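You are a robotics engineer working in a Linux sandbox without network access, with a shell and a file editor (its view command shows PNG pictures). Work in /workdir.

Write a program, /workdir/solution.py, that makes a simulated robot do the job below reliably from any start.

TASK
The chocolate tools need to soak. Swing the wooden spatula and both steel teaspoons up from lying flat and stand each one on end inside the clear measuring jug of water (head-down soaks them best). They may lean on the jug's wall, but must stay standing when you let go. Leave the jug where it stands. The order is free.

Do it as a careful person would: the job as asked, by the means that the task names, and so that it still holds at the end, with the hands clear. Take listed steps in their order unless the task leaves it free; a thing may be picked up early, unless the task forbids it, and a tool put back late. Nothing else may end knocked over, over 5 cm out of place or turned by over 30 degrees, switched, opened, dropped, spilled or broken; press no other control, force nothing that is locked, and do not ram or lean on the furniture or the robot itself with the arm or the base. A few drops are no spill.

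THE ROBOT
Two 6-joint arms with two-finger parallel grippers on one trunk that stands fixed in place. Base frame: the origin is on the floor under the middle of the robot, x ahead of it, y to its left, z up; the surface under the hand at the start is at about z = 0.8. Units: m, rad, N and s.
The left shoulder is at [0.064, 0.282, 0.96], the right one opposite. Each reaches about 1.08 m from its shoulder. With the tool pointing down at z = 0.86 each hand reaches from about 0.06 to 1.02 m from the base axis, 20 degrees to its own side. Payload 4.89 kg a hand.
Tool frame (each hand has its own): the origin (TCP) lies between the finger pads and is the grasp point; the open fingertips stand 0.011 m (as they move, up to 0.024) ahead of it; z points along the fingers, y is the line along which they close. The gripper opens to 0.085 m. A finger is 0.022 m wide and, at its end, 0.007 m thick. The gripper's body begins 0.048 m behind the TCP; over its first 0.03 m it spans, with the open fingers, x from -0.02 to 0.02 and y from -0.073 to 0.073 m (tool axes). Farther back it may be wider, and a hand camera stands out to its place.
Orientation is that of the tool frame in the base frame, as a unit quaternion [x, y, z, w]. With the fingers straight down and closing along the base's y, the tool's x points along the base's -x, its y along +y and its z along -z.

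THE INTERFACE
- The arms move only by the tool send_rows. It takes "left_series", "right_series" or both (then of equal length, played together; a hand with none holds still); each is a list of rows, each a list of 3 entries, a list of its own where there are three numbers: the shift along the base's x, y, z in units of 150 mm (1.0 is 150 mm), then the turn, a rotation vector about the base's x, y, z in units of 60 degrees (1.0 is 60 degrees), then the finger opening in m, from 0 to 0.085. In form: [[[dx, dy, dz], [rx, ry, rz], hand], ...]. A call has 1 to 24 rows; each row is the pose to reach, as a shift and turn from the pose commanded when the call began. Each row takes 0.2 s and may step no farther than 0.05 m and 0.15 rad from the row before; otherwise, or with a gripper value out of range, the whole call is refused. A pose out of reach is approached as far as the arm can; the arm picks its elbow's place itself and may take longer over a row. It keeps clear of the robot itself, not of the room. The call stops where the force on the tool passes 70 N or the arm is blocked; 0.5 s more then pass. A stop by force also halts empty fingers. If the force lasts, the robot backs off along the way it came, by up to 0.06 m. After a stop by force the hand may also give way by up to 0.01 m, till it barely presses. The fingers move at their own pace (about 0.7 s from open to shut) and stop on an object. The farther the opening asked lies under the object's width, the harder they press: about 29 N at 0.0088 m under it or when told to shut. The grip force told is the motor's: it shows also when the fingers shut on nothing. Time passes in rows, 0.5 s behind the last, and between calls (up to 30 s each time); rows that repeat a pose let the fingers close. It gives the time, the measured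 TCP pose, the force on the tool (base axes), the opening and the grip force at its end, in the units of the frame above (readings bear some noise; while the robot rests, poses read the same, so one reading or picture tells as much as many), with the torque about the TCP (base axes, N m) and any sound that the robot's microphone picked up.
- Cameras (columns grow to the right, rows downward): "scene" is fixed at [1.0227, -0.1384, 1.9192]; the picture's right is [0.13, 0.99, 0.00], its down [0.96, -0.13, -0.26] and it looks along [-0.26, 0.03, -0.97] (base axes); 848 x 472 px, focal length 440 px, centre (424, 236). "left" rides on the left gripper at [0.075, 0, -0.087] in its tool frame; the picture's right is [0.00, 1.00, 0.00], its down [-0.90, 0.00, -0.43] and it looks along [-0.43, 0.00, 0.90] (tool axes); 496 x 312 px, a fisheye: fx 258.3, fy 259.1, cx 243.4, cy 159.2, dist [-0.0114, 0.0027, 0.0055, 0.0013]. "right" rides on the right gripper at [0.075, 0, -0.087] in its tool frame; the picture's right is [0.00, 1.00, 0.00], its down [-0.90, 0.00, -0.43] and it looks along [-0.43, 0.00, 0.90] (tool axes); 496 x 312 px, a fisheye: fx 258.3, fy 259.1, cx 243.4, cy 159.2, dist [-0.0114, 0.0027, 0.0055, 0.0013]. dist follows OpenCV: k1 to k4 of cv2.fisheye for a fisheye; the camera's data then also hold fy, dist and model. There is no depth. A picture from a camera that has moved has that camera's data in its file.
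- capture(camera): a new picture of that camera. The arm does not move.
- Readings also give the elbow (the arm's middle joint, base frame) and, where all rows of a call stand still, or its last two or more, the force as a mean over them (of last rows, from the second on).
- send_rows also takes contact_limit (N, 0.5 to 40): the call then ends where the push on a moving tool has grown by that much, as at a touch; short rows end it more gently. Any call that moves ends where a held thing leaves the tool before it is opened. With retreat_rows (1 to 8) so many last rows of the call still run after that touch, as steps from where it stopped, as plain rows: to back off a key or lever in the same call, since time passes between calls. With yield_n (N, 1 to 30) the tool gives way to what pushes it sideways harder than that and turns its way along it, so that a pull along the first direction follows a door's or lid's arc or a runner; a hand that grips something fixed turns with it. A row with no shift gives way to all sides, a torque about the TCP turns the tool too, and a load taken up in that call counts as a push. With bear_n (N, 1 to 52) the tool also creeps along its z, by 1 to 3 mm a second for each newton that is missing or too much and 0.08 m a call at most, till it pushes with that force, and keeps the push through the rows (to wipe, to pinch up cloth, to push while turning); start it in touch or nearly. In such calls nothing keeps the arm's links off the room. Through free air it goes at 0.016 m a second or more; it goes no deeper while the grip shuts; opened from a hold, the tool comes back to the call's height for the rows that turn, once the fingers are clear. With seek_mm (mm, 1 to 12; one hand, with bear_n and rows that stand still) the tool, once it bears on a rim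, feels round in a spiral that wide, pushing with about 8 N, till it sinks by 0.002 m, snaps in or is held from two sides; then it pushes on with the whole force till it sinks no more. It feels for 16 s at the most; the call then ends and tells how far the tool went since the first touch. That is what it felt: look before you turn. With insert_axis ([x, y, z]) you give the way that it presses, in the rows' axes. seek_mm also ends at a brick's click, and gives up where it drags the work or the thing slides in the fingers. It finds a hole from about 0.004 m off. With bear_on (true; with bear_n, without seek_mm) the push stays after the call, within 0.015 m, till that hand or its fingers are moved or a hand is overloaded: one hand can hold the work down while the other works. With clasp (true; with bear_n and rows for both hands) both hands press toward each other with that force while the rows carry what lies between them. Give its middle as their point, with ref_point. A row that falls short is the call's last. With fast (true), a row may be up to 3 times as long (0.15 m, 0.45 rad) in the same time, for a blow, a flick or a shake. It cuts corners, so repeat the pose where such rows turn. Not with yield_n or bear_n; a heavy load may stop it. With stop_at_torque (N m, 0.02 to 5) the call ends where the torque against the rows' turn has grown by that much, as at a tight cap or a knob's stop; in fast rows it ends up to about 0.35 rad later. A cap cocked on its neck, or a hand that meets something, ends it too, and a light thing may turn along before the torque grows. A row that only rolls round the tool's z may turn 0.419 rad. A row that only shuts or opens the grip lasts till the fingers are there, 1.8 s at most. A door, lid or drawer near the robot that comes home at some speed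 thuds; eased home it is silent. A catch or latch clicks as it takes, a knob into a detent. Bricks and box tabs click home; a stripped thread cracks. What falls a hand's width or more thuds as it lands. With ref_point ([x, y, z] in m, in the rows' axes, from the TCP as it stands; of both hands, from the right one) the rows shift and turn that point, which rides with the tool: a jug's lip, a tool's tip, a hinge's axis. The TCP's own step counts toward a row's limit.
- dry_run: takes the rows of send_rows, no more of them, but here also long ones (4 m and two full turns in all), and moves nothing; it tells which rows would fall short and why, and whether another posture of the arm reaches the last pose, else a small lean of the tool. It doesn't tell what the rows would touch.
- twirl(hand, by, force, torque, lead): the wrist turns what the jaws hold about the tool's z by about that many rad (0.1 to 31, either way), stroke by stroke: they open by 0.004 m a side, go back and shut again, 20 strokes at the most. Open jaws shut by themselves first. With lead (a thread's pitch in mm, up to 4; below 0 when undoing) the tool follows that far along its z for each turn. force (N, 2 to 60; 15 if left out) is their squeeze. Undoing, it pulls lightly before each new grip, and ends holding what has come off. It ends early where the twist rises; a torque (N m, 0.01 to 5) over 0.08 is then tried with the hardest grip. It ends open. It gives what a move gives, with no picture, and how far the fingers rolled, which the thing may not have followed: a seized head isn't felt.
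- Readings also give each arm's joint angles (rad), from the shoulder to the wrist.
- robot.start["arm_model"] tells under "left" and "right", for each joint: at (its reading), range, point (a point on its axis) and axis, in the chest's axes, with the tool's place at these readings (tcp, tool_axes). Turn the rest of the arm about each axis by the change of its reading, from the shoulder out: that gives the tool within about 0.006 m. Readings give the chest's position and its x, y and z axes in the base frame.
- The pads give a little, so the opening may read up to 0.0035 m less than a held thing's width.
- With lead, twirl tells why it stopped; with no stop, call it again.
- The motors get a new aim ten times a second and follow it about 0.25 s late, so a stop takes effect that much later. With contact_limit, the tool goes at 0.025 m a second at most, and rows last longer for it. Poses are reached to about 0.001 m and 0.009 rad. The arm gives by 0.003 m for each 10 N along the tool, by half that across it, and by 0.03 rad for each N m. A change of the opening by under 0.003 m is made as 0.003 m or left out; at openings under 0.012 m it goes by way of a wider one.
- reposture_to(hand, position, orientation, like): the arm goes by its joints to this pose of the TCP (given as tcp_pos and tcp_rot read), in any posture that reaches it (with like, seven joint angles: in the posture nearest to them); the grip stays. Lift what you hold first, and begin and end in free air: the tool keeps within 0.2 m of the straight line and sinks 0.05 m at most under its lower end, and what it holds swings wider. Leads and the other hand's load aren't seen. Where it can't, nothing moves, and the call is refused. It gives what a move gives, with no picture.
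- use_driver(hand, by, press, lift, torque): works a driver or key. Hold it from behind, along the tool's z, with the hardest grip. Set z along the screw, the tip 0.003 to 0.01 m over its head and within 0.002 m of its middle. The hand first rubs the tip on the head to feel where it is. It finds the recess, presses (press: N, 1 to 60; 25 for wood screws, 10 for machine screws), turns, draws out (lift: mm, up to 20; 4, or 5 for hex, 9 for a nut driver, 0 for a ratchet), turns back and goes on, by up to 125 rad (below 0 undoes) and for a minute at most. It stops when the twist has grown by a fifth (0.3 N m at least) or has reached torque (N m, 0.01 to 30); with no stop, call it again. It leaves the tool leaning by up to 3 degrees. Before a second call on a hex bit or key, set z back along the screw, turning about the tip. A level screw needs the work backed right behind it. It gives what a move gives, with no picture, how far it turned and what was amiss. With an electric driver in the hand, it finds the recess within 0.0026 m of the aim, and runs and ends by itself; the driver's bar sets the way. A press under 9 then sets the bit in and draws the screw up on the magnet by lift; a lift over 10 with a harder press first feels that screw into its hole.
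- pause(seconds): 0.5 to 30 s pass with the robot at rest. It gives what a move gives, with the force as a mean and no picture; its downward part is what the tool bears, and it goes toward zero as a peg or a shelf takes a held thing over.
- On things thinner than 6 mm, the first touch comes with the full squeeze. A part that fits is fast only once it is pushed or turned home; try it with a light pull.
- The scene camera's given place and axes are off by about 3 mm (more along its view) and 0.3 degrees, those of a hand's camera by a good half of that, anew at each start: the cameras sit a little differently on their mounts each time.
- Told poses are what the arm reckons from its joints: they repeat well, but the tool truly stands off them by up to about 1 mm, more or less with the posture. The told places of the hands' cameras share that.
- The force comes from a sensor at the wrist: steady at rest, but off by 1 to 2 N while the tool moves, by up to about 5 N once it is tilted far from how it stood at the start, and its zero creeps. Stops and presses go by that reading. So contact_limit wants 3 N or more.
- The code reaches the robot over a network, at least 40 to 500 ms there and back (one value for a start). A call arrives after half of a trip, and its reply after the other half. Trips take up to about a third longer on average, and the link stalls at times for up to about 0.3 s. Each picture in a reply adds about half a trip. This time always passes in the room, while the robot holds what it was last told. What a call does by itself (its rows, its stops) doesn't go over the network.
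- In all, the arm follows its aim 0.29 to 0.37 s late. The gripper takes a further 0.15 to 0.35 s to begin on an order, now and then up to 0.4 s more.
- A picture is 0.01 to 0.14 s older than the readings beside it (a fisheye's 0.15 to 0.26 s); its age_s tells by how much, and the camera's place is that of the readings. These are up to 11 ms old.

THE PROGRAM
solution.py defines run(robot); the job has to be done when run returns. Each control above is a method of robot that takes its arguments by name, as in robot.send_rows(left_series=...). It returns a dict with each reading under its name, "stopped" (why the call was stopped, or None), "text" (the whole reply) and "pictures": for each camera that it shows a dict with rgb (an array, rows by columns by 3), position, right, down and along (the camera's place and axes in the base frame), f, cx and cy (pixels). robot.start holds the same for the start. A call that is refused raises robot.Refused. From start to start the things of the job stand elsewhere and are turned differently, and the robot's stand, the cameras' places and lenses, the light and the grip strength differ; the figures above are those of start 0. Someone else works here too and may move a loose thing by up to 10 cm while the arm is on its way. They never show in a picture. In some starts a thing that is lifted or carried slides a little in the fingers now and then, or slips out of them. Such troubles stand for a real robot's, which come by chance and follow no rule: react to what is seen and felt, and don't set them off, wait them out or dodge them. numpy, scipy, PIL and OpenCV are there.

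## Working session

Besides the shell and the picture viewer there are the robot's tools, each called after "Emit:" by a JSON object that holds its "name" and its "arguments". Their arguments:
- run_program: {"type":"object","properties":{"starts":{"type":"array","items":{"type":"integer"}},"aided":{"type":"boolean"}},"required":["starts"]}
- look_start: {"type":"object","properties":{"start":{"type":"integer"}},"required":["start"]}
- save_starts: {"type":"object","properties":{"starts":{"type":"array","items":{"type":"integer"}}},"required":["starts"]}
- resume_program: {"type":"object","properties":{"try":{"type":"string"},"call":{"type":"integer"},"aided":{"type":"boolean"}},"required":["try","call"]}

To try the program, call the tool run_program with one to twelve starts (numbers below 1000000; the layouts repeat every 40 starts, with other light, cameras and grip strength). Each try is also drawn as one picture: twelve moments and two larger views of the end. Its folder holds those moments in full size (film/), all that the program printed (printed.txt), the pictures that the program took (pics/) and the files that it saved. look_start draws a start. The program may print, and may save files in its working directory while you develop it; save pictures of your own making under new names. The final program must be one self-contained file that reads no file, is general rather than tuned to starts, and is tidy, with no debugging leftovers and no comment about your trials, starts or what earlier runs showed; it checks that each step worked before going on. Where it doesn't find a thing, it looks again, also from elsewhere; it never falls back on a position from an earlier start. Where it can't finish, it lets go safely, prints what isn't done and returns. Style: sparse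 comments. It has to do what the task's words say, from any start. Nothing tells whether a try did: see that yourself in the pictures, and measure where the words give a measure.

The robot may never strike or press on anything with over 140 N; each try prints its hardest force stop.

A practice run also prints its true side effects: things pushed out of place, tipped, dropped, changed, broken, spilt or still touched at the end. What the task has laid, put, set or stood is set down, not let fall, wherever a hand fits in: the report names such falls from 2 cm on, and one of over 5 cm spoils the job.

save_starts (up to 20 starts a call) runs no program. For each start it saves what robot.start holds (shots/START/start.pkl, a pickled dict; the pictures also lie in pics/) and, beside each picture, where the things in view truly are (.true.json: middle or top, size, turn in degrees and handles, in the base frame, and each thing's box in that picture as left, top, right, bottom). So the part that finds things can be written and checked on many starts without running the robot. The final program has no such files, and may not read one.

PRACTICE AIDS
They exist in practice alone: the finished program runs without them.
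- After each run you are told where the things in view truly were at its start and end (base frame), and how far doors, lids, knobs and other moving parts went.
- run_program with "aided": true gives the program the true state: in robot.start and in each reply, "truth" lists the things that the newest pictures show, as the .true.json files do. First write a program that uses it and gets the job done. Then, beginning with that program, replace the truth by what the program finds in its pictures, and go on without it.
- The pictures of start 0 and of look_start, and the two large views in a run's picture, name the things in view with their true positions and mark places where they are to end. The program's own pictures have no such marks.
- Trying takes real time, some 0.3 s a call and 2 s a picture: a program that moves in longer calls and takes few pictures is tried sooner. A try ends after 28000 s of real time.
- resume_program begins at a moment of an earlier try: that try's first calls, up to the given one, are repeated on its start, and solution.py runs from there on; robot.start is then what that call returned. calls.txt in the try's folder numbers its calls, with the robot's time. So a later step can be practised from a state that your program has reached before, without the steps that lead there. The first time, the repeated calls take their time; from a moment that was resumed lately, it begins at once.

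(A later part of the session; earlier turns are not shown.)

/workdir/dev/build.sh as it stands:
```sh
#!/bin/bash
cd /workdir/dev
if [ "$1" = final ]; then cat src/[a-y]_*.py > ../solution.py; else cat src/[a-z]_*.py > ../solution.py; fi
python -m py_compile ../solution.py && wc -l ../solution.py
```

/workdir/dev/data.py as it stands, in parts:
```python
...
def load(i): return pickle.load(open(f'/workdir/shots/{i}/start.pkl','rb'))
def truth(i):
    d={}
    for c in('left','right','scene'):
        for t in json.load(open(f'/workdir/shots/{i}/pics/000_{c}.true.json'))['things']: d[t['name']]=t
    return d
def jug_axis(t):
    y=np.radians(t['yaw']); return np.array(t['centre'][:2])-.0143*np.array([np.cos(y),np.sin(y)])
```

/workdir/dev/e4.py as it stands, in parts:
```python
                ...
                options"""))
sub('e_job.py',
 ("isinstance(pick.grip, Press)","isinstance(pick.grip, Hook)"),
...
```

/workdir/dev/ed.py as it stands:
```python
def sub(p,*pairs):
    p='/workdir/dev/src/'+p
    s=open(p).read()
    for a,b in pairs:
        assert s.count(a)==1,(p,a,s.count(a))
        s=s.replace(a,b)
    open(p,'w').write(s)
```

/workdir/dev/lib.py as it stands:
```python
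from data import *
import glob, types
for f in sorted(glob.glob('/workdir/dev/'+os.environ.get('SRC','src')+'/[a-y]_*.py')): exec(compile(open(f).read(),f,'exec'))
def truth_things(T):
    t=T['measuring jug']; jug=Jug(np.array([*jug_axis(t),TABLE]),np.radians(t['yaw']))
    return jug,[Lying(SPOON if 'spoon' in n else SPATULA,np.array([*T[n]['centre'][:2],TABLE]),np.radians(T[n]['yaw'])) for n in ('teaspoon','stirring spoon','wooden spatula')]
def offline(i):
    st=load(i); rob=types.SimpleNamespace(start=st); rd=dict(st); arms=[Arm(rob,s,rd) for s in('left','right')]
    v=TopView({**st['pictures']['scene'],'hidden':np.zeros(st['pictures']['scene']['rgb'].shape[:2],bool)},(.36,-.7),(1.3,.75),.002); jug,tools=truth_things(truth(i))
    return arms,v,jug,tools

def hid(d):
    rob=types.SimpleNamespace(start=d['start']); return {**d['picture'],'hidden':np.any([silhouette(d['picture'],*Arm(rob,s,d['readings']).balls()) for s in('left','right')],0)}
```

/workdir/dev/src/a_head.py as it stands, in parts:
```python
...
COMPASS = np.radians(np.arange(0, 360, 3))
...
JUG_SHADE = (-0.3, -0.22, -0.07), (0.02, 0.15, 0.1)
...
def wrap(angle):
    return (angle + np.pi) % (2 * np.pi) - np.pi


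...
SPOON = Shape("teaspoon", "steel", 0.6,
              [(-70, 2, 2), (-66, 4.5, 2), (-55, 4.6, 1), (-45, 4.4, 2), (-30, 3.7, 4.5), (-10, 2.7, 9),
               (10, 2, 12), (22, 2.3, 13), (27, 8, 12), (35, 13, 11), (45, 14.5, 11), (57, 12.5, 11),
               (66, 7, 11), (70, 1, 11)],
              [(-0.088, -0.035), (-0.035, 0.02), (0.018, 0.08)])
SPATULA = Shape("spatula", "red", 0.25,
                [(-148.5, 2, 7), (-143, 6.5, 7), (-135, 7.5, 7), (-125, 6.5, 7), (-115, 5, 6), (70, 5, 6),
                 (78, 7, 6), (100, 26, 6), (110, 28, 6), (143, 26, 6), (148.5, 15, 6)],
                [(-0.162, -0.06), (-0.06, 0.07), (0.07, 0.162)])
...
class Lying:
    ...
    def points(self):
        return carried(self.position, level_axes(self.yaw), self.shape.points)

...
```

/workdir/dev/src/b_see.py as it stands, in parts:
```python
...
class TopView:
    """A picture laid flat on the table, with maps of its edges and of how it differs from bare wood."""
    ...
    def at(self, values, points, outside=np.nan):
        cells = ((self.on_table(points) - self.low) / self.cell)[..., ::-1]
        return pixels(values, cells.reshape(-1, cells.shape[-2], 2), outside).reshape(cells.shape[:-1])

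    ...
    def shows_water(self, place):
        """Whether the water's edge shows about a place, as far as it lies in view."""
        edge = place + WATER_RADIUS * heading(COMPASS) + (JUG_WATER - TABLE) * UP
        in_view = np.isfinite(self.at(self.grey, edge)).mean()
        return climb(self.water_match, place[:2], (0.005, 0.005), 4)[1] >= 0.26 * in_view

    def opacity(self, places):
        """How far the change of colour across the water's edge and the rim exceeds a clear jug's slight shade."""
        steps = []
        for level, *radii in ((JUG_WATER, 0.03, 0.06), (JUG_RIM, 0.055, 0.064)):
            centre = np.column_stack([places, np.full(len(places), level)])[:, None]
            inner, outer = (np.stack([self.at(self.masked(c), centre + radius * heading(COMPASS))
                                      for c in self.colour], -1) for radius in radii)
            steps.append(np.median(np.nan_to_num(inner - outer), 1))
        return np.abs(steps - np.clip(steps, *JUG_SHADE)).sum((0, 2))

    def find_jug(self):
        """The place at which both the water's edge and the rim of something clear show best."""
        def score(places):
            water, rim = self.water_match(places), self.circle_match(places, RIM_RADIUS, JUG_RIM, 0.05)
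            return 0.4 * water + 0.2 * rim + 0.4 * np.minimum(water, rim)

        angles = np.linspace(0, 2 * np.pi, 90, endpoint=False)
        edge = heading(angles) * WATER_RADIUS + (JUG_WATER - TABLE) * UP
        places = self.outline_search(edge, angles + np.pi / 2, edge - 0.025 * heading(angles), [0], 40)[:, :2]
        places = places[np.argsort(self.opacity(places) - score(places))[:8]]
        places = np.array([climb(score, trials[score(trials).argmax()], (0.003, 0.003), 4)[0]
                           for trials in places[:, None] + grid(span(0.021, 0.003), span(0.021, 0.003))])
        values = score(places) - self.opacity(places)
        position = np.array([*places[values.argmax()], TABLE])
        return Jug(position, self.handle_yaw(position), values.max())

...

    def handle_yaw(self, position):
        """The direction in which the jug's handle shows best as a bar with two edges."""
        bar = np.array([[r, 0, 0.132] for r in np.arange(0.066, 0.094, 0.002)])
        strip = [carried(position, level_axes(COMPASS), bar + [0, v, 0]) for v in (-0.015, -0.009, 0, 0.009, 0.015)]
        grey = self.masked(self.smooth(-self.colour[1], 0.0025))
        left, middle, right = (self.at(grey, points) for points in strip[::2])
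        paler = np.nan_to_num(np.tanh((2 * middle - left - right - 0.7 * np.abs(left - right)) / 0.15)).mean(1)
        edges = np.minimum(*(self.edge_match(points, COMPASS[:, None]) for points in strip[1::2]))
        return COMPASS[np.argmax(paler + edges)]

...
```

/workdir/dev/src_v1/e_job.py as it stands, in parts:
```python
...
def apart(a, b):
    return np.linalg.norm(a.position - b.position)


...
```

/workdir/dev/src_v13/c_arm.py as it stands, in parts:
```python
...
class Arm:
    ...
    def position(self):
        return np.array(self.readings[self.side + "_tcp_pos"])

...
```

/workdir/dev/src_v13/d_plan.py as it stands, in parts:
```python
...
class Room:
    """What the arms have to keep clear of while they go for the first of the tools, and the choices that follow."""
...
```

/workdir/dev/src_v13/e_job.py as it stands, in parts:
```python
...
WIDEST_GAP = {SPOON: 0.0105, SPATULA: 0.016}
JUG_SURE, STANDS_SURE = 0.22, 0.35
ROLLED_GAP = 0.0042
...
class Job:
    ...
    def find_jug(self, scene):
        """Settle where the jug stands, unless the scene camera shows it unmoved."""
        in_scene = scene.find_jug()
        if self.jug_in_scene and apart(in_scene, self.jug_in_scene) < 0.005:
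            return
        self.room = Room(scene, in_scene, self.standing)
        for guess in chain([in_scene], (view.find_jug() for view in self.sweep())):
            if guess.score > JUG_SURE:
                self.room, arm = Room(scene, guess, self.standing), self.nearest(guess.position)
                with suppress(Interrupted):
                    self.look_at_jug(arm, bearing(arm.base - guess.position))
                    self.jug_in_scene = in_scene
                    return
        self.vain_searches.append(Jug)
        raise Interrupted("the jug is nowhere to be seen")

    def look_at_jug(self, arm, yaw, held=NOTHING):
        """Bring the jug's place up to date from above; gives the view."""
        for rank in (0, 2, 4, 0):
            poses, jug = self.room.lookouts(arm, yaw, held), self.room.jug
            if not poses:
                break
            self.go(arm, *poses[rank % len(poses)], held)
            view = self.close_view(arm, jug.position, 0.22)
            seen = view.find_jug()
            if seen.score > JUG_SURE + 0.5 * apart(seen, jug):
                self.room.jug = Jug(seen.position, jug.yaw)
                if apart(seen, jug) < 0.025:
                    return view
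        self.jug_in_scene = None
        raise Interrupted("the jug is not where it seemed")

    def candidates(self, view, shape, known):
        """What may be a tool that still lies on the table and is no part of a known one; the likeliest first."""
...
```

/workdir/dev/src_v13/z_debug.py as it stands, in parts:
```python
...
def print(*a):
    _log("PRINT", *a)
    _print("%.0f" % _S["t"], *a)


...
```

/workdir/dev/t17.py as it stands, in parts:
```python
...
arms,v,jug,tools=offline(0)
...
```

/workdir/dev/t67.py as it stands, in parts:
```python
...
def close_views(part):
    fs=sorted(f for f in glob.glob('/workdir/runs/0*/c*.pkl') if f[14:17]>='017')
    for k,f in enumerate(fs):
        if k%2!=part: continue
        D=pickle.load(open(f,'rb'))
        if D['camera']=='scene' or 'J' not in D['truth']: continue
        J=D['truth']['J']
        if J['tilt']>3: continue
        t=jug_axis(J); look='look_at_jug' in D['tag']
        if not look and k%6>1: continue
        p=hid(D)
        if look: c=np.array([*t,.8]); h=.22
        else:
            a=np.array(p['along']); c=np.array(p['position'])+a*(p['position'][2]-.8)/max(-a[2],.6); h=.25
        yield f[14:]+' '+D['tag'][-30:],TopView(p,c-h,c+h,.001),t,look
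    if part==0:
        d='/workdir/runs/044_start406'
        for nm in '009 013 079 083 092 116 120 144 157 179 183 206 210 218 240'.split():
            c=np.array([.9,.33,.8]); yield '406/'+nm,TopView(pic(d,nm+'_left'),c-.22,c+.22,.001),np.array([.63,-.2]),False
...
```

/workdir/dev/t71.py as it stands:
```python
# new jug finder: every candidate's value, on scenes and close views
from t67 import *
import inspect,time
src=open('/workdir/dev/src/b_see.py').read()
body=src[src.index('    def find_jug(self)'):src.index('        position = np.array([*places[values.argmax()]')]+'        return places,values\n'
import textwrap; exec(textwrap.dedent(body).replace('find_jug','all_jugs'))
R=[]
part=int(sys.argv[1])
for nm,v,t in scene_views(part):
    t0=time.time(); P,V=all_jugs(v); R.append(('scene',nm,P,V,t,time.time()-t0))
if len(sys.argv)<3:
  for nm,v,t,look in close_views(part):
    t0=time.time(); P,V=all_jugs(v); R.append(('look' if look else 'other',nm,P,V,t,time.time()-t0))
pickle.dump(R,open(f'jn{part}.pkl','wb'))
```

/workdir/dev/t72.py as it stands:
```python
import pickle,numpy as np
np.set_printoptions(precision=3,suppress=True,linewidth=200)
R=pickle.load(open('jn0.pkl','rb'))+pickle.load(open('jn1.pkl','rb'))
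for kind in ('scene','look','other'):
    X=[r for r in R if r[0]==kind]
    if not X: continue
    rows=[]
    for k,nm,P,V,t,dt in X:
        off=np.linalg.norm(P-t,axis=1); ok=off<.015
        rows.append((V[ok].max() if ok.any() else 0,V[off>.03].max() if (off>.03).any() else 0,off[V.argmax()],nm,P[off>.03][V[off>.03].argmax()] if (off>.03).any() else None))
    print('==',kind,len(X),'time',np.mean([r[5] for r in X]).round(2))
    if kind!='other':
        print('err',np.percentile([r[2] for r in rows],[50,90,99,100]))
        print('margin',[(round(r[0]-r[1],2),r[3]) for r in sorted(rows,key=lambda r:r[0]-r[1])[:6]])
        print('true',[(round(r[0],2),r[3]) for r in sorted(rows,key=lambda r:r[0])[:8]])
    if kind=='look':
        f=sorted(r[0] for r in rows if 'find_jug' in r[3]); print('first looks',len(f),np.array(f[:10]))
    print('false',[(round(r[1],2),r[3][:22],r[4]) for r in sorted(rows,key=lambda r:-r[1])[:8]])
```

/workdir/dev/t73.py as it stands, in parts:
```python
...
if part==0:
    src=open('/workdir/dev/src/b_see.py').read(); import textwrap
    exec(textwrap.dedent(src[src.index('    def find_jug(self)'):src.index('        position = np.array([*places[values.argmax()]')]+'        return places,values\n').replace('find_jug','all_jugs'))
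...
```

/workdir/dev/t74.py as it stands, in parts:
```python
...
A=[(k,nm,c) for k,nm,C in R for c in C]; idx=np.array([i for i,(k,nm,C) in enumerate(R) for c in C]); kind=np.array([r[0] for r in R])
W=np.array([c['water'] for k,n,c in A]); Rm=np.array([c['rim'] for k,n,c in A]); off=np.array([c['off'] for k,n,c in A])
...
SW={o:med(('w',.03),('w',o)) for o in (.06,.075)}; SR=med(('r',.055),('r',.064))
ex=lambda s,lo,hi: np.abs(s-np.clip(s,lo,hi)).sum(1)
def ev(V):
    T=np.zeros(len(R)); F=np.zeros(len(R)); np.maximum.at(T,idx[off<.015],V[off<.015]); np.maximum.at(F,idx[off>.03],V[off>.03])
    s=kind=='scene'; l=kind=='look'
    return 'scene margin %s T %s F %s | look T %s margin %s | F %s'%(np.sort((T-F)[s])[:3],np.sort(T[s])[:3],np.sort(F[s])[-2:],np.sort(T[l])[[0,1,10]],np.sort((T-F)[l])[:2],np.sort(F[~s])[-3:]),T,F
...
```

```bash
cd /workdir/dev; cat > t75.py <<'E'
from t74 import *
V0=.5*W+.2*Rm+.3*np.minimum(W,Rm)-ex(SW[.06],(-.3,-.22,-.07),(.02,.15,.1))-ex(SR,(-.3,-.15,-.07),(.02,.15,.1))
def spread(c):
    a=c['rings']['w',.03]; return np.nanmedian(np.abs(a-np.nanmedian(a,1,keepdims=True)),1)
SP=np.nan_to_num(np.array([spread(c) for k,n,c in A]))
print('true');t=off<.015; print(np.percentile(np.c_[W,Rm,SW[.06],SR,SP][t],[0,.5,2,50,98,99.5,100],axis=0))
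seen=set()
for i in np.argsort(-V0*(off>.03))[:150]:
    key=(A[i][0],A[i][1].split('/')[0],tuple((A[i][2]['p']/.03).round()))
    if key in seen: continue
    seen.add(key); 
    if len(seen)<32: print(A[i][0],A[i][1][:18],A[i][2]['p'],'%.2f w%.2f r%.2f'%(V0[i],W[i],Rm[i]),SW[.06][i],SR[i],SP[i])
print()
for i in np.argsort(V0+9*(off>.01))[:24]: print(A[i][0],A[i][1][:18],A[i][2]['p'],'%.2f w%.2f r%.2f'%(V0[i],W[i],Rm[i]),SW[.06][i],SR[i],SP[i])
E
python t75.py 2>/dev/null
```

```text
true
[[ 0.1  -0.03 -0.35 -0.23 -0.06 -0.33 -0.14 -0.03  0.01  0.    0.  ]
 [ 0.13 -0.01 -0.27 -0.2  -0.05 -0.23 -0.11 -0.03  0.01  0.01  0.  ]
 [ 0.16  0.   -0.21 -0.18 -0.05 -0.18 -0.09 -0.02  0.01  0.01  0.  ]
 [ 0.54  0.47 -0.09 -0.13 -0.03 -0.05 -0.02 -0.01  0.03  0.02  0.01]
 [ 0.72  0.75  0.02  0.    0.    0.01  0.09  0.06  0.14  0.1   0.03]
 [ 0.75  0.81  0.04  0.    0.06  0.03  0.14  0.09  0.27  0.16  0.04]
 [ 0.82  0.89  0.11  0.01  0.1   0.05  0.18  0.16  0.37  0.2   0.07]]
scene 1092 [ 1.11 -0.36] 0.35 w0.34 r0.37 [-0.24 -0.02  0.07] [-0.02 -0.03  0.03] [0.17 0.13 0.19]
scene 135 [ 1.13 -0.42] 0.35 w0.34 r0.35 [-0.12  0.    0.01] [ 0.   -0.03  0.04] [0.19 0.21 0.17]
scene 1023 [ 1.18 -0.42] 0.32 w0.35 r0.35 [-0.25 -0.06  0.13] [-0.02 -0.03  0.02] [0.19 0.22 0.18]
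scene 1055 [ 1.12 -0.42] 0.32 w0.32 r0.32 [-0.14  0.    0.04] [0. 0. 0.] [0.2  0.17 0.11]
other 406/013 [0.88 0.34] 0.32 w0.36 r0.28 [-0.14 -0.04  0.  ] [-0.04  0.01  0.01] [0.38 0.23 0.05]
scene 1061 [0.87 0.51] 0.31 w0.33 r0.29 [-0.13  0.    0.01] [ 0.01 -0.06 -0.01] [0.22 0.14 0.02]
scene 1041 [0.96 0.47] 0.31 w0.38 r0.24 [-0.14 -0.08  0.01] [-0.06 -0.04 -0.  ] [0.17 0.17 0.02]
scene 1022 [ 1.12 -0.42] 0.30 w0.32 r0.33 [-0.13 -0.04  0.12] [ 0.   -0.04  0.05] [0.08 0.16 0.16]
scene 1040 [0.93 0.47] 0.30 w0.34 r0.26 [-0.21  0.06  0.02] [-0.07 -0.03 -0.01] [0.24 0.13 0.02]
scene 3 [0.91 0.53] 0.30 w0.30 r0.29 [-0.12 -0.1   0.  ] [-0.14  0.02  0.01] [0.18 0.12 0.01]
scene 1056 [1.01 0.42] 0.29 w0.29 r0.29 [-0.13 -0.03 -0.01] [-0.04 -0.05 -0.  ] [0.19 0.12 0.02]
scene 1111 [0.87 0.53] 0.29 w0.37 r0.21 [-0.15 -0.06  0.01] [-0.04 -0.03 -0.01] [0.21 0.17 0.01]
scene 32 [ 1.21 -0.37] 0.29 w0.29 r0.29 [-0.12 -0.01  0.06] [ 0.   -0.03  0.01] [0.09 0.18 0.18]
scene 1103 [ 1.18 -0.42] 0.29 w0.32 r0.42 [-0.08 -0.1   0.15] [-0.03 -0.06  0.05] [0.05 0.17 0.18]
scene 267 [0.88 0.48] 0.29 w0.32 r0.26 [-0.11  0.    0.02] [-0.   -0.04 -0.02] [0.13 0.12 0.03]
scene 225 [0.88 0.34] 0.29 w0.28 r0.30 [-0.23  0.02  0.01] [-0.13  0.01  0.  ] [0.04 0.02 0.01]
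scene 31 [0.87 0.52] 0.29 w0.38 r0.20 [-0.16 -0.05  0.01] [0. 0. 0.] [0.18 0.12 0.01]
scene 1066 [ 1.12 -0.48] 0.29 w0.29 r0.28 [-0.19 -0.07  0.1 ] [-0.02 -0.01  0.01] [0.2  0.14 0.12]
scene 81 [1.07 0.47] 0.28 w0.31 r0.26 [-0.06 -0.04  0.02] [-0.07 -0.04 -0.  ] [0.21 0.18 0.02]
scene 80 [ 1.18 -0.43] 0.28 w0.34 r0.38 [-0.1  -0.07  0.16] [-0.03 -0.04  0.02] [0.09 0.16 0.18]
scene 124 [0.87 0.47] 0.28 w0.32 r0.24 [-0.21 -0.05  0.01] [-0.03  0.01 -0.  ] [0.12 0.11 0.02]
scene 224 [0.92 0.53] 0.28 w0.33 r0.23 [-0.15  0.02  0.02] [-0.07 -0.02 -0.01] [0.25 0.15 0.01]
scene 45 [1.02 0.32] 0.28 w0.26 r0.36 [0. 0. 0.] [0. 0. 0.] [0.02 0.02 0.  ]
scene 223 [ 1.17 -0.44] 0.28 w0.27 r0.31 [-0.08  0.    0.01] [0. 0. 0.] [0.16 0.14 0.1 ]
scene 59 [0.93 0.48] 0.28 w0.32 r0.24 [-0.27  0.09  0.03] [-0.03  0.01  0.  ] [0.11 0.06 0.01]
scene 1035 [ 0.47 -0.07] 0.28 w0.46 r0.10 [-0.21  0.1   0.04] [0. 0. 0.] [0.05 0.02 0.01]
scene 1058 [ 1.11 -0.39] 0.28 w0.28 r0.28 [-0.09 -0.01  0.01] [-0.03 -0.01 -0.  ] [0.08 0.16 0.17]
scene 219 [1.02 0.46] 0.27 w0.33 r0.22 [-0.06 -0.04  0.01] [-0.07 -0.05  0.  ] [0.23 0.15 0.02]
scene 125 [0.98 0.03] 0.27 w0.29 r0.30 [ 0.03 -0.1   0.02] [ 0.01 -0.03 -0.  ] [0.   0.02 0.01]
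scene 36 [0.49 0.11] 0.27 w0.31 r0.24 [-0.19  0.03  0.01] [-0.02  0.01  0.01] [0.05 0.02 0.01]
scene 406 [0.88 0.33] 0.27 w0.27 r0.27 [-0.01 -0.08 -0.07] [-0.03  0.   -0.01] [0.11 0.2  0.07]

other 032_start10/c010.p [ 0.83 -0.13] 0.08 w0.15 r0.00 [0. 0. 0.] [0. 0. 0.] [0.01 0.04 0.02]
other 022_start132/c012. [ 0.65 -0.05] 0.08 w0.17 r0.00 [0. 0. 0.] [0. 0. 0.] [0.04 0.02 0.02]
other 021_start122/c014. [ 0.68 -0.08] 0.08 w0.17 r0.00 [-0.1  -0.1  -0.03] [0. 0. 0.] [0.04 0.02 0.01]
other 037_start320/c020. [ 0.73 -0.14] 0.09 w0.17 r0.01 [-0.11 -0.07 -0.01] [0. 0. 0.] [0.03 0.01 0.01]
other 019_start90/c009.p [ 0.83 -0.13] 0.09 w0.17 r0.00 [0. 0. 0.] [0. 0. 0.] [0.01 0.02 0.01]
other 017_start55/c006.p [ 0.65 -0.17] 0.09 w0.19 r0.00 [ 0.  0. -0.] [0. 0. 0.] [0.05 0.05 0.01]
other 029_start248/c014. [ 0.7  -0.13] 0.10 w0.19 r0.00 [-0.17 -0.09 -0.03] [0. 0. 0.] [0.05 0.03 0.01]
other 022_start138/c004. [ 0.65 -0.13] 0.10 w0.20 r0.00 [ 0.    0.   -0.03] [0. 0. 0.] [0.04 0.04 0.01]
other 026_start176/c011. [ 0.72 -0.16] 0.10 w0.21 r-0.01 [0. 0. 0.] [0. 0. 0.] [0.05 0.02 0.01]
other 019_start80/c009.p [ 0.72 -0.13] 0.11 w0.18 r0.04 [-0.13 -0.15 -0.03] [0. 0. 0.] [0.07 0.04 0.01]
look 020_start59/c011.p [ 0.74 -0.08] 0.11 w0.14 r0.08 [-0.09 -0.12 -0.04] [-0.03  0.   -0.01] [0.03 0.03 0.02]
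look 034_start298/c014. [ 0.65 -0.13] 0.11 w0.13 r0.09 [-0.14 -0.13 -0.04] [ 0.   -0.01 -0.  ] [0.03 0.02 0.01]
look 032_start17/c011.p [ 0.73 -0.29] 0.12 w0.18 r0.06 [-0.06 -0.12 -0.03] [-0. -0.  0.] [0.02 0.03 0.01]
other 020_start125/c007. [ 0.82 -0.26] 0.12 w0.24 r0.00 [0. 0. 0.] [0. 0. 0.] [0.02 0.01 0.01]
look 020_start88/c008.p [ 0.7  -0.15] 0.13 w0.18 r0.08 [-0.07 -0.14 -0.04] [-0.03  0.01  0.  ] [0.03 0.03 0.01]
look 021_start124/c016. [ 0.7  -0.13] 0.13 w0.21 r0.05 [-0.19 -0.14 -0.05] [-0. -0. -0.] [0.06 0.02 0.01]
look 021_start124/c021. [ 0.7  -0.13] 0.13 w0.20 r0.06 [-0.19 -0.14 -0.05] [-0.01 -0.   -0.  ] [0.06 0.02 0.01]
look 042_start283/c031. [ 0.75 -0.28] 0.13 w0.17 r0.10 [-0.17 -0.09 -0.04] [ 0.01 -0.02 -0.01] [0.08 0.02 0.01]
look 021_start124/c013. [ 0.7  -0.13] 0.13 w0.20 r0.07 [-0.19 -0.15 -0.05] [-0.01 -0.   -0.  ] [0.05 0.02 0.01]
other 031_start127/c008. [ 0.74 -0.12] 0.13 w0.27 r0.00 [0. 0. 0.] [0. 0. 0.] [0.05 0.03 0.01]
other 017_start45/c009.p [ 0.82 -0.26] 0.14 w0.27 r0.00 [0. 0. 0.] [0. 0. 0.] [0.05 0.02 0.01]
look 033_start69/c015.p [ 0.68 -0.23] 0.14 w0.18 r0.10 [-0.05 -0.1  -0.04] [-0.01  0.    0.  ] [0.01 0.04 0.01]
other 017_start57/c006.p [ 0.73 -0.3 ] 0.14 w0.24 r0.04 [-0.06 -0.11 -0.03] [0. 0. 0.] [0.05 0.04 0.01]
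look 034_start293/c010. [ 0.64 -0.2 ] 0.14 w0.15 r0.14 [-0.07 -0.09 -0.02] [-0.02  0.   -0.  ] [0.02 0.01 0.01]
```

```bash
cd /workdir/dev; cat > t76.py <<'E'
from t74 import *
def spread(c):
    a=c['rings']['w',.03]; return np.nanmedian(np.abs(a-np.nanmedian(a,1,keepdims=True)),1)
SP=np.nan_to_num(np.array([spread(c) for k,n,c in A]))
DW=np.nan_to_num(np.array([(c['rings']['w',.03]-c['rings']['w',.06]).T for k,n,c in A])); DR=np.nan_to_num(np.array([(c['rings']['r',.055]-c['rings']['r',.064]).T for k,n,c in A]))
lo,hi=(-.3,-.22,-.07),(.02,.15,.1)
e=lambda D,lo,hi: np.abs(D-np.clip(D,lo,hi)).sum(-1)
for w in ((.4,.2,.4),(.5,.2,.3),(.6,.2,.2)):
    B=w[0]*W+w[1]*Rm+w[2]*np.minimum(W,Rm); P=ex(SW[.06],lo,hi)+ex(SR,lo,hi)
    print(w)
    print(' base   ',ev(B-P)[0])
    for t in (.03,.06): print(' madY',t,ev(B-P-np.maximum(0,SP[:,1]-t))[0])
    for k in (.5,1): print(' madYR',k,ev(B-P-k*SP[:,1:].sum(1))[0])
    for h in ((.02,.15,.1),(.02,.0,.03),(.02,-.04,.02)):
        for nm,f in (('med',lambda x:np.median(x,1)),('q60',lambda x:np.percentile(x,60,axis=1)),('mean',lambda x:np.minimum(x,.3).mean(1))):
            print(' point',nm,h,ev(B-f(e(DW,lo,h))-f(e(DR,lo,hi)))[0])
E
python t76.py 2>/dev/null
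```

```text
(0.4, 0.2, 0.4)
 base    scene margin [-0.02  0.    0.01] T [0.25 0.27 0.27] F [0.35 0.35] | look T [0.24 0.3  0.34] margin [0.11 0.16] | F [0.3  0.31 0.31]
 madY 0.03 scene margin [0.08 0.08 0.1 ] T [0.25 0.27 0.27] F [0.28 0.29] | look T [0.22 0.3  0.34] margin [0.13 0.15] | F [0.21 0.21 0.21]
 madY 0.06 scene margin [0.05 0.06 0.07] T [0.25 0.27 0.27] F [0.28 0.29] | look T [0.24 0.3  0.34] margin [0.14 0.16] | F [0.22 0.24 0.24]
 madYR 0.5 scene margin [0.08 0.08 0.09] T [0.23 0.25 0.25] F [0.27 0.28] | look T [0.2  0.3  0.32] margin [0.14 0.16] | F [0.2  0.21 0.21]
 madYR 1 scene margin [0.1  0.1  0.12] T [0.21 0.23 0.24] F [0.26 0.26] | look T [0.17 0.27 0.31] margin [0.14 0.15] | F [0.18 0.19 0.2 ]
 point med (0.02, 0.15, 0.1) scene margin [0.09 0.1  0.11] T [0.24 0.24 0.24] F [0.28 0.28] | look T [0.23 0.29 0.34] margin [0.12 0.15] | F [0.21 0.22 0.25]
 point q60 (0.02, 0.15, 0.1) scene margin [0.12 0.16 0.17] T [0.22 0.22 0.22] F [0.25 0.27] | look T [0.2  0.25 0.32] margin [0.1  0.14] | F [0.21 0.21 0.22]
 point mean (0.02, 0.15, 0.1) scene margin [0.05 0.06 0.07] T [0.17 0.18 0.18] F [0.19 0.2 ] | look T [0.13 0.2  0.28] margin [0.13 0.16] | F [0.16 0.16 0.16]
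 point med (0.02, 0.0, 0.03) scene margin [0.11 0.11 0.12] T [0.23 0.24 0.24] F [0.25 0.28] | look T [0.19 0.23 0.33] margin [0.11 0.13] | F [0.21 0.21 0.22]
 point q60 (0.02, 0.0, 0.03) scene margin [0.08 0.15 0.16] T [0.2 0.2 0.2] F [0.23 0.24] | look T [0.16 0.19 0.29] margin [0.09 0.11] | F [0.2  0.21 0.21]
 point mean (0.02, 0.0, 0.03) scene margin [0.06 0.07 0.07] T [0.15 0.16 0.16] F [0.18 0.19] | look T [0.1  0.18 0.26] margin [0.1  0.13] | F [0.14 0.15 0.15]
 point med (0.02, -0.04, 0.02) scene margin [0.13 0.13 0.13] T [0.21 0.22 0.22] F [0.24 0.24] | look T [0.18 0.21 0.32] margin [0.13 0.14] | F [0.17 0.18 0.18]
 point q60 (0.02, -0.04, 0.02) scene margin [0.09 0.13 0.13] T [0.17 0.17 0.17] F [0.2  0.21] | look T [0.13 0.17 0.27] margin [0.11 0.11] | F [0.16 0.17 0.17]
 point mean (0.02, -0.04, 0.02) scene margin [0.05 0.06 0.07] T [0.14 0.15 0.15] F [0.17 0.18] | look T [0.08 0.17 0.26] margin [0.08 0.13] | F [0.12 0.13 0.13]
(0.5, 0.2, 0.3)
 base    scene margin [0.01 0.03 0.03] T [0.28 0.29 0.29] F [0.35 0.35] | look T [0.25 0.32 0.35] margin [0.12 0.13] | F [0.3  0.31 0.32]
 madY 0.03 scene margin [0.1  0.11 0.12] T [0.28 0.29 0.29] F [0.28 0.29] | look T [0.23 0.32 0.35] margin [0.13 0.15] | F [0.24 0.24 0.24]
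 madY 0.06 scene margin [0.08 0.08 0.1 ] T [0.28 0.29 0.29] F [0.28 0.29] | look T [0.25 0.32 0.35] margin [0.13 0.14] | F [0.24 0.25 0.25]
 madYR 0.5 scene margin [0.1  0.11 0.12] T [0.26 0.28 0.28] F [0.27 0.28] | look T [0.22 0.3  0.34] margin [0.14 0.14] | F [0.23 0.23 0.23]
 madYR 1 scene margin [0.12 0.13 0.14] T [0.24 0.26 0.26] F [0.26 0.26] | look T [0.18 0.28 0.32] margin [0.13 0.14] | F [0.21 0.22 0.22]
 point med (0.02, 0.15, 0.1) scene margin [0.11 0.12 0.14] T [0.27 0.27 0.27] F [0.28 0.28] | look T [0.25 0.32 0.35] margin [0.12 0.13] | F [0.25 0.25 0.25]
 point q60 (0.02, 0.15, 0.1) scene margin [0.14 0.18 0.19] T [0.24 0.25 0.25] F [0.26 0.27] | look T [0.21 0.31 0.34] margin [0.12 0.12] | F [0.25 0.25 0.25]
 point mean (0.02, 0.15, 0.1) scene margin [0.08 0.08 0.1 ] T [0.2  0.2  0.21] F [0.2 0.2] | look T [0.15 0.2  0.3 ] margin [0.13 0.15] | F [0.2  0.21 0.21]
 point med (0.02, 0.0, 0.03) scene margin [0.13 0.13 0.14] T [0.26 0.26 0.26] F [0.26 0.28] | look T [0.2  0.27 0.33] margin [0.12 0.13] | F [0.24 0.24 0.24]
 point q60 (0.02, 0.0, 0.03) scene margin [0.09 0.17 0.17] T [0.22 0.22 0.23] F [0.24 0.25] | look T [0.17 0.25 0.3 ] margin [0.12 0.15] | F [0.23 0.23 0.23]
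 point mean (0.02, 0.0, 0.03) scene margin [0.08 0.09 0.1 ] T [0.18 0.19 0.19] F [0.19 0.19] | look T [0.11 0.18 0.29] margin [0.11 0.14] | F [0.18 0.19 0.2 ]
 point med (0.02, -0.04, 0.02) scene margin [0.15 0.15 0.16] T [0.24 0.25 0.25] F [0.24 0.24] | look T [0.19 0.25 0.32] margin [0.14 0.14] | F [0.2 0.2 0.2]
 point q60 (0.02, -0.04, 0.02) scene margin [0.11 0.14 0.15] T [0.19 0.2  0.2 ] F [0.21 0.21] | look T [0.14 0.23 0.28] margin [0.11 0.16] | F [0.19 0.19 0.19]
 point mean (0.02, -0.04, 0.02) scene margin [0.08 0.09 0.1 ] T [0.17 0.17 0.18] F [0.18 0.18] | look T [0.1  0.17 0.27] margin [0.1  0.16] | F [0.14 0.15 0.16]
(0.6, 0.2, 0.2)
 base    scene margin [0.03 0.04 0.05] T [0.31 0.32 0.32] F [0.35 0.35] | look T [0.26 0.32 0.36] margin [0.08 0.11] | F [0.3  0.31 0.33]
 madY 0.03 scene margin [0.13 0.14 0.15] T [0.31 0.32 0.32] F [0.31 0.31] | look T [0.25 0.32 0.35] margin [0.12 0.13] | F [0.29 0.29 0.3 ]
 madY 0.06 scene margin [0.11 0.11 0.12] T [0.31 0.32 0.32] F [0.31 0.31] | look T [0.26 0.32 0.36] margin [0.09 0.11] | F [0.29 0.3  0.3 ]
 madYR 0.5 scene margin [0.13 0.13 0.14] T [0.29 0.3  0.3 ] F [0.29 0.3 ] | look T [0.23 0.3  0.34] margin [0.11 0.12] | F [0.27 0.28 0.28]
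 madYR 1 scene margin [0.15 0.16 0.17] T [0.27 0.29 0.29] F [0.27 0.28] | look T [0.19 0.28 0.32] margin [0.11 0.14] | F [0.25 0.25 0.27]
 point med (0.02, 0.15, 0.1) scene margin [0.13 0.14 0.17] T [0.29 0.3  0.3 ] F [0.31 0.31] | look T [0.26 0.32 0.35] margin [0.08 0.11] | F [0.29 0.3  0.3 ]
 point q60 (0.02, 0.15, 0.1) scene margin [0.16 0.2  0.21] T [0.27 0.27 0.28] F [0.27 0.28] | look T [0.22 0.31 0.35] margin [0.08 0.11] | F [0.29 0.3  0.3 ]
 point mean (0.02, 0.15, 0.1) scene margin [0.11 0.11 0.12] T [0.23 0.23 0.23] F [0.2  0.21] | look T [0.16 0.2  0.31] margin [0.09 0.14] | F [0.24 0.25 0.25]
 point med (0.02, 0.0, 0.03) scene margin [0.14 0.16 0.16] T [0.29 0.29 0.29] F [0.27 0.28] | look T [0.21 0.31 0.35] margin [0.1  0.11] | F [0.28 0.28 0.29]
 point q60 (0.02, 0.0, 0.03) scene margin [0.11 0.18 0.2 ] T [0.25 0.25 0.25] F [0.24 0.25] | look T [0.18 0.29 0.3 ] margin [0.11 0.12] | F [0.26 0.26 0.28]
 point mean (0.02, 0.0, 0.03) scene margin [0.11 0.12 0.12] T [0.21 0.21 0.21] F [0.2 0.2] | look T [0.12 0.18 0.29] margin [0.1  0.12] | F [0.22 0.23 0.24]
 point med (0.02, -0.04, 0.02) scene margin [0.15 0.17 0.18] T [0.27 0.27 0.27] F [0.24 0.26] | look T [0.2  0.29 0.35] margin [0.12 0.14] | F [0.24 0.24 0.25]
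 point q60 (0.02, -0.04, 0.02) scene margin [0.13 0.15 0.18] T [0.22 0.22 0.22] F [0.21 0.21] | look T [0.15 0.24 0.29] margin [0.11 0.14] | F [0.22 0.22 0.24]
 point mean (0.02, -0.04, 0.02) scene margin [0.11 0.11 0.12] T [0.19 0.2  0.2 ] F [0.19 0.19] | look T [0.11 0.17 0.28] margin [0.11 0.12] | F [0.19 0.2  0.21]
```

```bash
cd /workdir/dev; python - <<'E'
from ed import sub
sub('b_see.py',
('''        steps = []
        for level, *radii''','''        excess = 0
        for level, *radii'''),
('''            steps.append(np.median(np.nan_to_num(inner - outer), 1))
        return np.abs(steps - np.clip(steps, *JUG_SHADE)).sum((0, 2))
''','''            step = np.nan_to_num(inner - outer)
            excess += np.median(np.abs(step - np.clip(step, *JUG_SHADE)).sum(-1), 1)
        return excess
'''),
('return 0.4 * water + 0.2 * rim + 0.4 * np.minimum(water, rim)','return 0.5 * water + 0.2 * rim + 0.3 * np.minimum(water, rim)'))
sub('e_job.py',('JUG_SURE, STANDS_SURE = 0.22, 0.35','JUG_LIKELY, JUG_SURE, STANDS_SURE = 0.2, 0.27, 0.35'),
('if guess.score > JUG_SURE:','if guess.score > JUG_LIKELY:'),
('if seen.score > JUG_SURE + 0.5 * apart(seen, jug):','if seen.score > JUG_SURE + 0.3 * apart(seen, jug):'))
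E
cat >> t71.py <<'E'
if part==0:
    d='/workdir/runs/044_start406'; names=sorted((f[:-4] for f in os.listdir(d+'/pics') if f.endswith('png')),key=lambda s:int(s.split('_')[0])); o=[]
    for nm in names[-45:]:
        p=pic(d,nm); t=np.array([.635,-.324]); c=np.array([*t,.8])
        if 'scene' in nm: v=TopView(p,(.36,-.7),(1.3,.75),.002)
        elif np.linalg.norm(p['position'][:2]-t)<.2: v=TopView(p,c-.22,c+.22,.001)
        else: continue
        j=v.find_jug(); o.append('%s %.2f %.3f %s'%(nm,j.score,np.linalg.norm(j.position[:2]-t),v.shows_water(c)))
    print('; '.join(o))
E
export OMP_NUM_THREADS=1 OPENBLAS_NUM_THREADS=1; time (python t71.py 0 2>&1 | tail -3 & python t71.py 1 2>&1 | tail -3; wait); python t72.py | sed 's/np.float64//g'
```

```text
2551_scene 0.30 0.005 True; 2556_right 0.45 0.003 True; 2589_left 0.32 0.002 True; 2600_left 0.35 0.004 True; 2604_scene 0.28 0.005 True; 2622_right 0.43 0.002 True; 2638_right 0.06 0.015 True; 2662_scene 0.27 0.005 True; 2750_scene 0.28 0.005 True; 2835_scene 0.28 0.006 True; 2839_right 0.44 0.001 True; 2863_right 0.34 0.003 True; 2871_right 0.21 0.003 True; 2877_right 0.31 0.005 True
== scene 260 time 0.16
err [0.005 0.009 0.013 0.014]
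margin [((0.16), '1090'), ((0.23), '219'), ((0.23), '406'), ((0.24), '1093'), ((0.25), '268'), ((0.25), '214')]
true [((0.36), '1090'), ((0.38), '406'), ((0.41), '1093'), ((0.43), '219'), ((0.43), '96'), ((0.44), '1085'), ((0.45), '1027'), ((0.47), '223')]
false [((0.28), '45', array([1.02 , 0.319])), ((0.28), '225', array([0.879, 0.342])), ((0.28), '1035', array([ 0.468, -0.069])), ((0.27), '36', array([0.492, 0.107])), ((0.27), '125', array([0.975, 0.031])), ((0.26), '135', array([ 1.126, -0.425])), ((0.26), '1058', array([ 1.112, -0.388])), ((0.26), '9', array([0.423, 0.029]))]
== look 1067 time 0.16
err [0.002 0.004 0.006 0.007]
margin [((0.12), '033_start60/c018.pkl put_in/look_at_jug'), ((0.13), '026_start173/c070.pkl forced_next/put_in/look_at_jug'), ((0.15), '026_start173/c062.pkl ext/survey/recount/look_at_jug'), ((0.15), '026_start163/c052.pkl forced_next/put_in/look_at_jug'), ((0.15), '026_start173/c044.pkl ext/survey/recount/look_at_jug'), ((0.18), '037_start338/c038.pkl put_in/look_at_jug')]
true [((0.24), '026_start173/c070.pkl forced_next/put_in/look_at_jug'), ((0.32), '041_start70/c020.pkl put_in/look_at_jug'), ((0.33), '026_start173/c044.pkl ext/survey/recount/look_at_jug'), ((0.33), '026_start163/c021.pkl next/put_in/let_go/look_at_jug'), ((0.33), '026_start163/c052.pkl forced_next/put_in/look_at_jug'), ((0.34), '026_start173/c062.pkl ext/survey/recount/look_at_jug'), ((0.34), '026_start173/c045.pkl ext/survey/recount/look_at_jug'), ((0.35), '026_start173/c046.pkl ext/survey/recount/look_at_jug')]
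first looks 156 [0.363 0.377 0.382 0.407 0.417 0.418 0.421 0.438 0.443 0.444]
false [((0.25), '032_start12/c017.pkl p', array([ 0.647, -0.088])), ((0.25), '018_start52/c015.pkl p', array([ 0.496, -0.121])), ((0.25), '041_start372/c022.pkl ', array([0.472, 0.052])), ((0.25), '033_start60/c018.pkl p', array([0.509, 0.101])), ((0.25), '029_start248/c025.pkl ', array([ 0.544, -0.16 ])), ((0.25), '022_start135/c015.pkl ', array([ 0.508, -0.182])), ((0.24), '020_start95/c013.pkl p', array([ 0.507, -0.179])), ((0.24), '041_start117/c016.pkl ', array([ 0.525, -0.212]))]
== other 745 time 0.16
false [((0.22), '026_start160/c019.pkl ', array([ 0.556, -0.393])), ((0.2), '018_start50/c013.pkl h', array([0.806, 0.096])), ((0.19), '032_start81/c011.pkl t', array([1.048, 0.35 ])), ((0.19), '022_start128/c031.pkl ', array([ 0.689, -0.108])), ((0.18), '026_start170/c006.pkl ', array([1.048, 0.382])), ((0.18), '026_start169/c015.pkl ', array([0.922, 0.277])), ((0.18), '026_start173/c007.pkl ', array([0.557, 0.089])), ((0.18), '026_start160/c032.pkl ', array([0.982, 0.326]))]
real	3m51.801s
user	7m13.180s
sys	0m4.829s
```

```bash
cd /workdir/dev; cat > t77.py <<'E'
from t65 import *
part=int(sys.argv[1]); out=[]
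for i in [i for i in IDS if i>=400][part::2]:
    st=load(i); p=hid(dict(start=st,picture=st['pictures']['scene'],readings=st)); v=TopView(p,(.36,-.7),(1.3,.75),.002)
    jug,tools=truth_things(truth(i)); j=v.find_jug()
    job=Job.__new__(Job); rob=types.SimpleNamespace(start=st); job.arms=[Arm(rob,s,dict(st)) for s in('left','right')]; job.standing=[];job.misses=[];job.vain_searches=[]
    job.room=Room(v,j,[]); known=[]
    for shape in (SPATULA,SPOON): known+=job.candidates(v,shape,known)
    res=[]
    for k in known:
        T=min((t for t in tools if t.shape is k.shape),key=lambda t:apart(t,k)); res.append((k.shape.name,round(k.score,2),round(apart(T,k),3),round(np.degrees(wrap(T.yaw-k.yaw))),k.position[:2].round(2).tolist()))
    vis=[round(float(np.isfinite(v.at(v.grey,t.points[None])).mean()),2) for t in tools]
    out.append((i,res,vis,job.room.front,round(np.degrees(wrap(j.yaw-jug.yaw))),Room(v,j,[],known) if known else None))
    out[-1]=out[-1][:5]
pickle.dump(out,open(f'ts{part}.pkl','wb'))
E
export OMP_NUM_THREADS=1 OPENBLAS_NUM_THREADS=1; time (python t77.py 0 & python t77.py 1; wait); python - <<'E' | sed 's/np.float64//g'
import pickle,collections,numpy as np
R=sorted(pickle.load(open('ts0.pkl','rb'))+pickle.load(open('ts1.pkl','rb')))
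print(len(R))
for i,res,vis,front,dy in R:
    bad=[r for r in res if r[2]>.02 or abs(r[3])>15]
    if bad or len(res)<3 or abs(dy)>20: print(i,'found',[r[0][:3] for r in res],'bad',bad,'vis',vis,'handle',dy)
F=collections.defaultdict(list)
for r in R: F[r[0]%40].append(round(r[3],3))
print({k:v for k,v in F.items() if max(v)-min(v)>.012})
E
```

```text
120
1003 found ['spa', 'tea', 'tea'] bad [] vis [1.0, 1.0, 1.0] handle -142
1021 found ['spa', 'tea', 'tea'] bad [] vis [1.0, 1.0, 1.0] handle 145
1054 found ['spa', 'tea', 'tea'] bad [('teaspoon', (0.68), (0.44), 126, [1.11, 0.47])] vis [1.0, 1.0, 1.0] handle 0
1070 found ['spa', 'tea', 'tea'] bad [] vis [1.0, 1.0, 1.0] handle 109
1071 found ['spa', 'tea', 'tea'] bad [] vis [1.0, 1.0, 1.0] handle 61
1076 found ['spa', 'tea'] bad [] vis [1.0, 1.0, 1.0] handle 2
1083 found ['spa', 'tea', 'tea'] bad [] vis [1.0, 1.0, 1.0] handle -175
1091 found ['spa', 'tea', 'tea'] bad [] vis [1.0, 1.0, 1.0] handle -143
1093 found ['spa', 'tea', 'tea'] bad [] vis [1.0, 1.0, 1.0] handle 152
1100 found ['spa', 'tea', 'tea'] bad [] vis [1.0, 1.0, 1.0] handle 29
1113 found ['spa', 'tea', 'tea'] bad [] vis [1.0, 1.0, 1.0] handle 94
{6: [(0.534), (0.53), (0.536), (0.526), (0.542)], 11: [(0.59), (0.584), (0.578)], 12: [(0.538), (0.538), (0.522)], 13: [(0.59), (0.586), (0.576)], 16: [(0.578), (0.586), (0.574)], 23: [(0.588), (0.574), (0.584)], 34: [(0.516), (0.528), (0.534)], 36: [(0.528), (0.518), (0.532)]}
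real	6m51.395s
user	13m1.707s
sys	0m5.125s
```

```bash
cd /workdir/dev; cat > t78.py <<'E'
from t65 import *
import textwrap
src=open('/workdir/dev/src/b_see.py').read()
exec(textwrap.dedent(src[src.index('    def handle_yaw('):src.index('        return COMPASS[np.argmax(paler + edges)]')]+'        return np.array([paler,edges])\n').replace('handle_yaw','handle_scores'))
part=int(sys.argv[1]); out=[]; 
for d in sorted(x for x in glob.glob('/workdir/runs/0*') if x[14:17]>='017' and os.path.exists(x+'/c002.pkl'))[part::2]:
    S=[]; y0=None
    for f in sorted(glob.glob(d+'/c0*.pkl'))[:30]:
        D=pickle.load(open(f,'rb'))
        if 'J' not in D['truth']: break
        J=D['truth']['J']; y0=J['yaw'] if y0 is None else y0
        if abs(J['yaw']-y0)>3: break
        c=np.array([*jug_axis(J),.8])
        if D['camera']=='scene' and not S: v=TopView(hid(D),c-.2,c+.2,.002)
        elif 'look_at_jug' in D['tag'] and len(S)<4: v=TopView(hid(D),c-.22,c+.22,.001)
        else: continue
        S.append(handle_scores(v,v.find_jug().position))
    if len(S)>1: out.append((d[14:],y0,S))
pickle.dump(out,open(f'hy{part}.pkl','wb'))
E
export OMP_NUM_THREADS=1 OPENBLAS_NUM_THREADS=1; time (python t78.py 0 & python t78.py 1; wait); cat > t79.py <<'E'
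import pickle,numpy as np
R=pickle.load(open('hy0.pkl','rb'))+pickle.load(open('hy1.pkl','rb')); print(len(R))
err=lambda s,y: abs((3*s.argmax()-y+180)%360-180)
def rep(nm,f):
    E=np.array([err(f(S),y) for d,y,S in R]); print(nm,(E>20).sum(),np.percentile(E,[50,90]),[R[i][0] for i in np.where(E>20)[0]][:8])
rep('scene',lambda S:S[0].sum(0)); rep('close',lambda S:S[1].sum(0))
for w in (.5,1,2): rep(f'sum {w}',lambda S:S[0].sum(0)+w*S[1].sum(0))
rep('close edges',lambda S:S[1][1]); rep('close paler',lambda S:S[1][0])
rep('all',lambda S:sum(s.sum(0) for s in S))
E
python t79.py
```

```text
152
scene 5 [1. 2.] ['022_start126', '020_start125', '020_start86', '033_start69', '041_start73']
close 39 [ 1. 71.] ['017_start55', '018_start41', '018_start50', '019_start80', '022_start132', '022_start136', '026_start163', '026_start169']
sum 0.5 7 [1. 2.] ['018_start41', '022_start126', '019_start96', '020_start125', '033_start67', '033_start69', '041_start73']
sum 1 9 [1. 2.] ['018_start41', '019_start81', '019_start92', '019_start96', '020_start125', '026_start170', '031_start81', '032_start81']
sum 2 19 [ 1.  42.2] ['018_start41', '021_start122', '026_start163', '029_start176', '034_start285', '034_start287', '041_start77', '018_start49']
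close edges 67 [ 14. 131.] ['017_start19', '017_start48', '017_start55', '018_start41', '018_start46', '020_start84', '020_start88', '020_start95']
close paler 33 [ 3. 71.] ['018_start41', '018_start50', '019_start80', '022_start132', '026_start163', '026_start169', '029_start176', '033_start60']
all 11 [1. 4.] ['018_start41', '021_start122', '026_start163', '029_start176', '018_start51', '019_start83', '019_start92', '019_start96']
real	1m7.508s
user	2m4.212s
sys	0m3.418s
```

```bash
cd /workdir/dev; cp -r src src_v14; ./build.sh
```

```text
1587 ../solution.py
```

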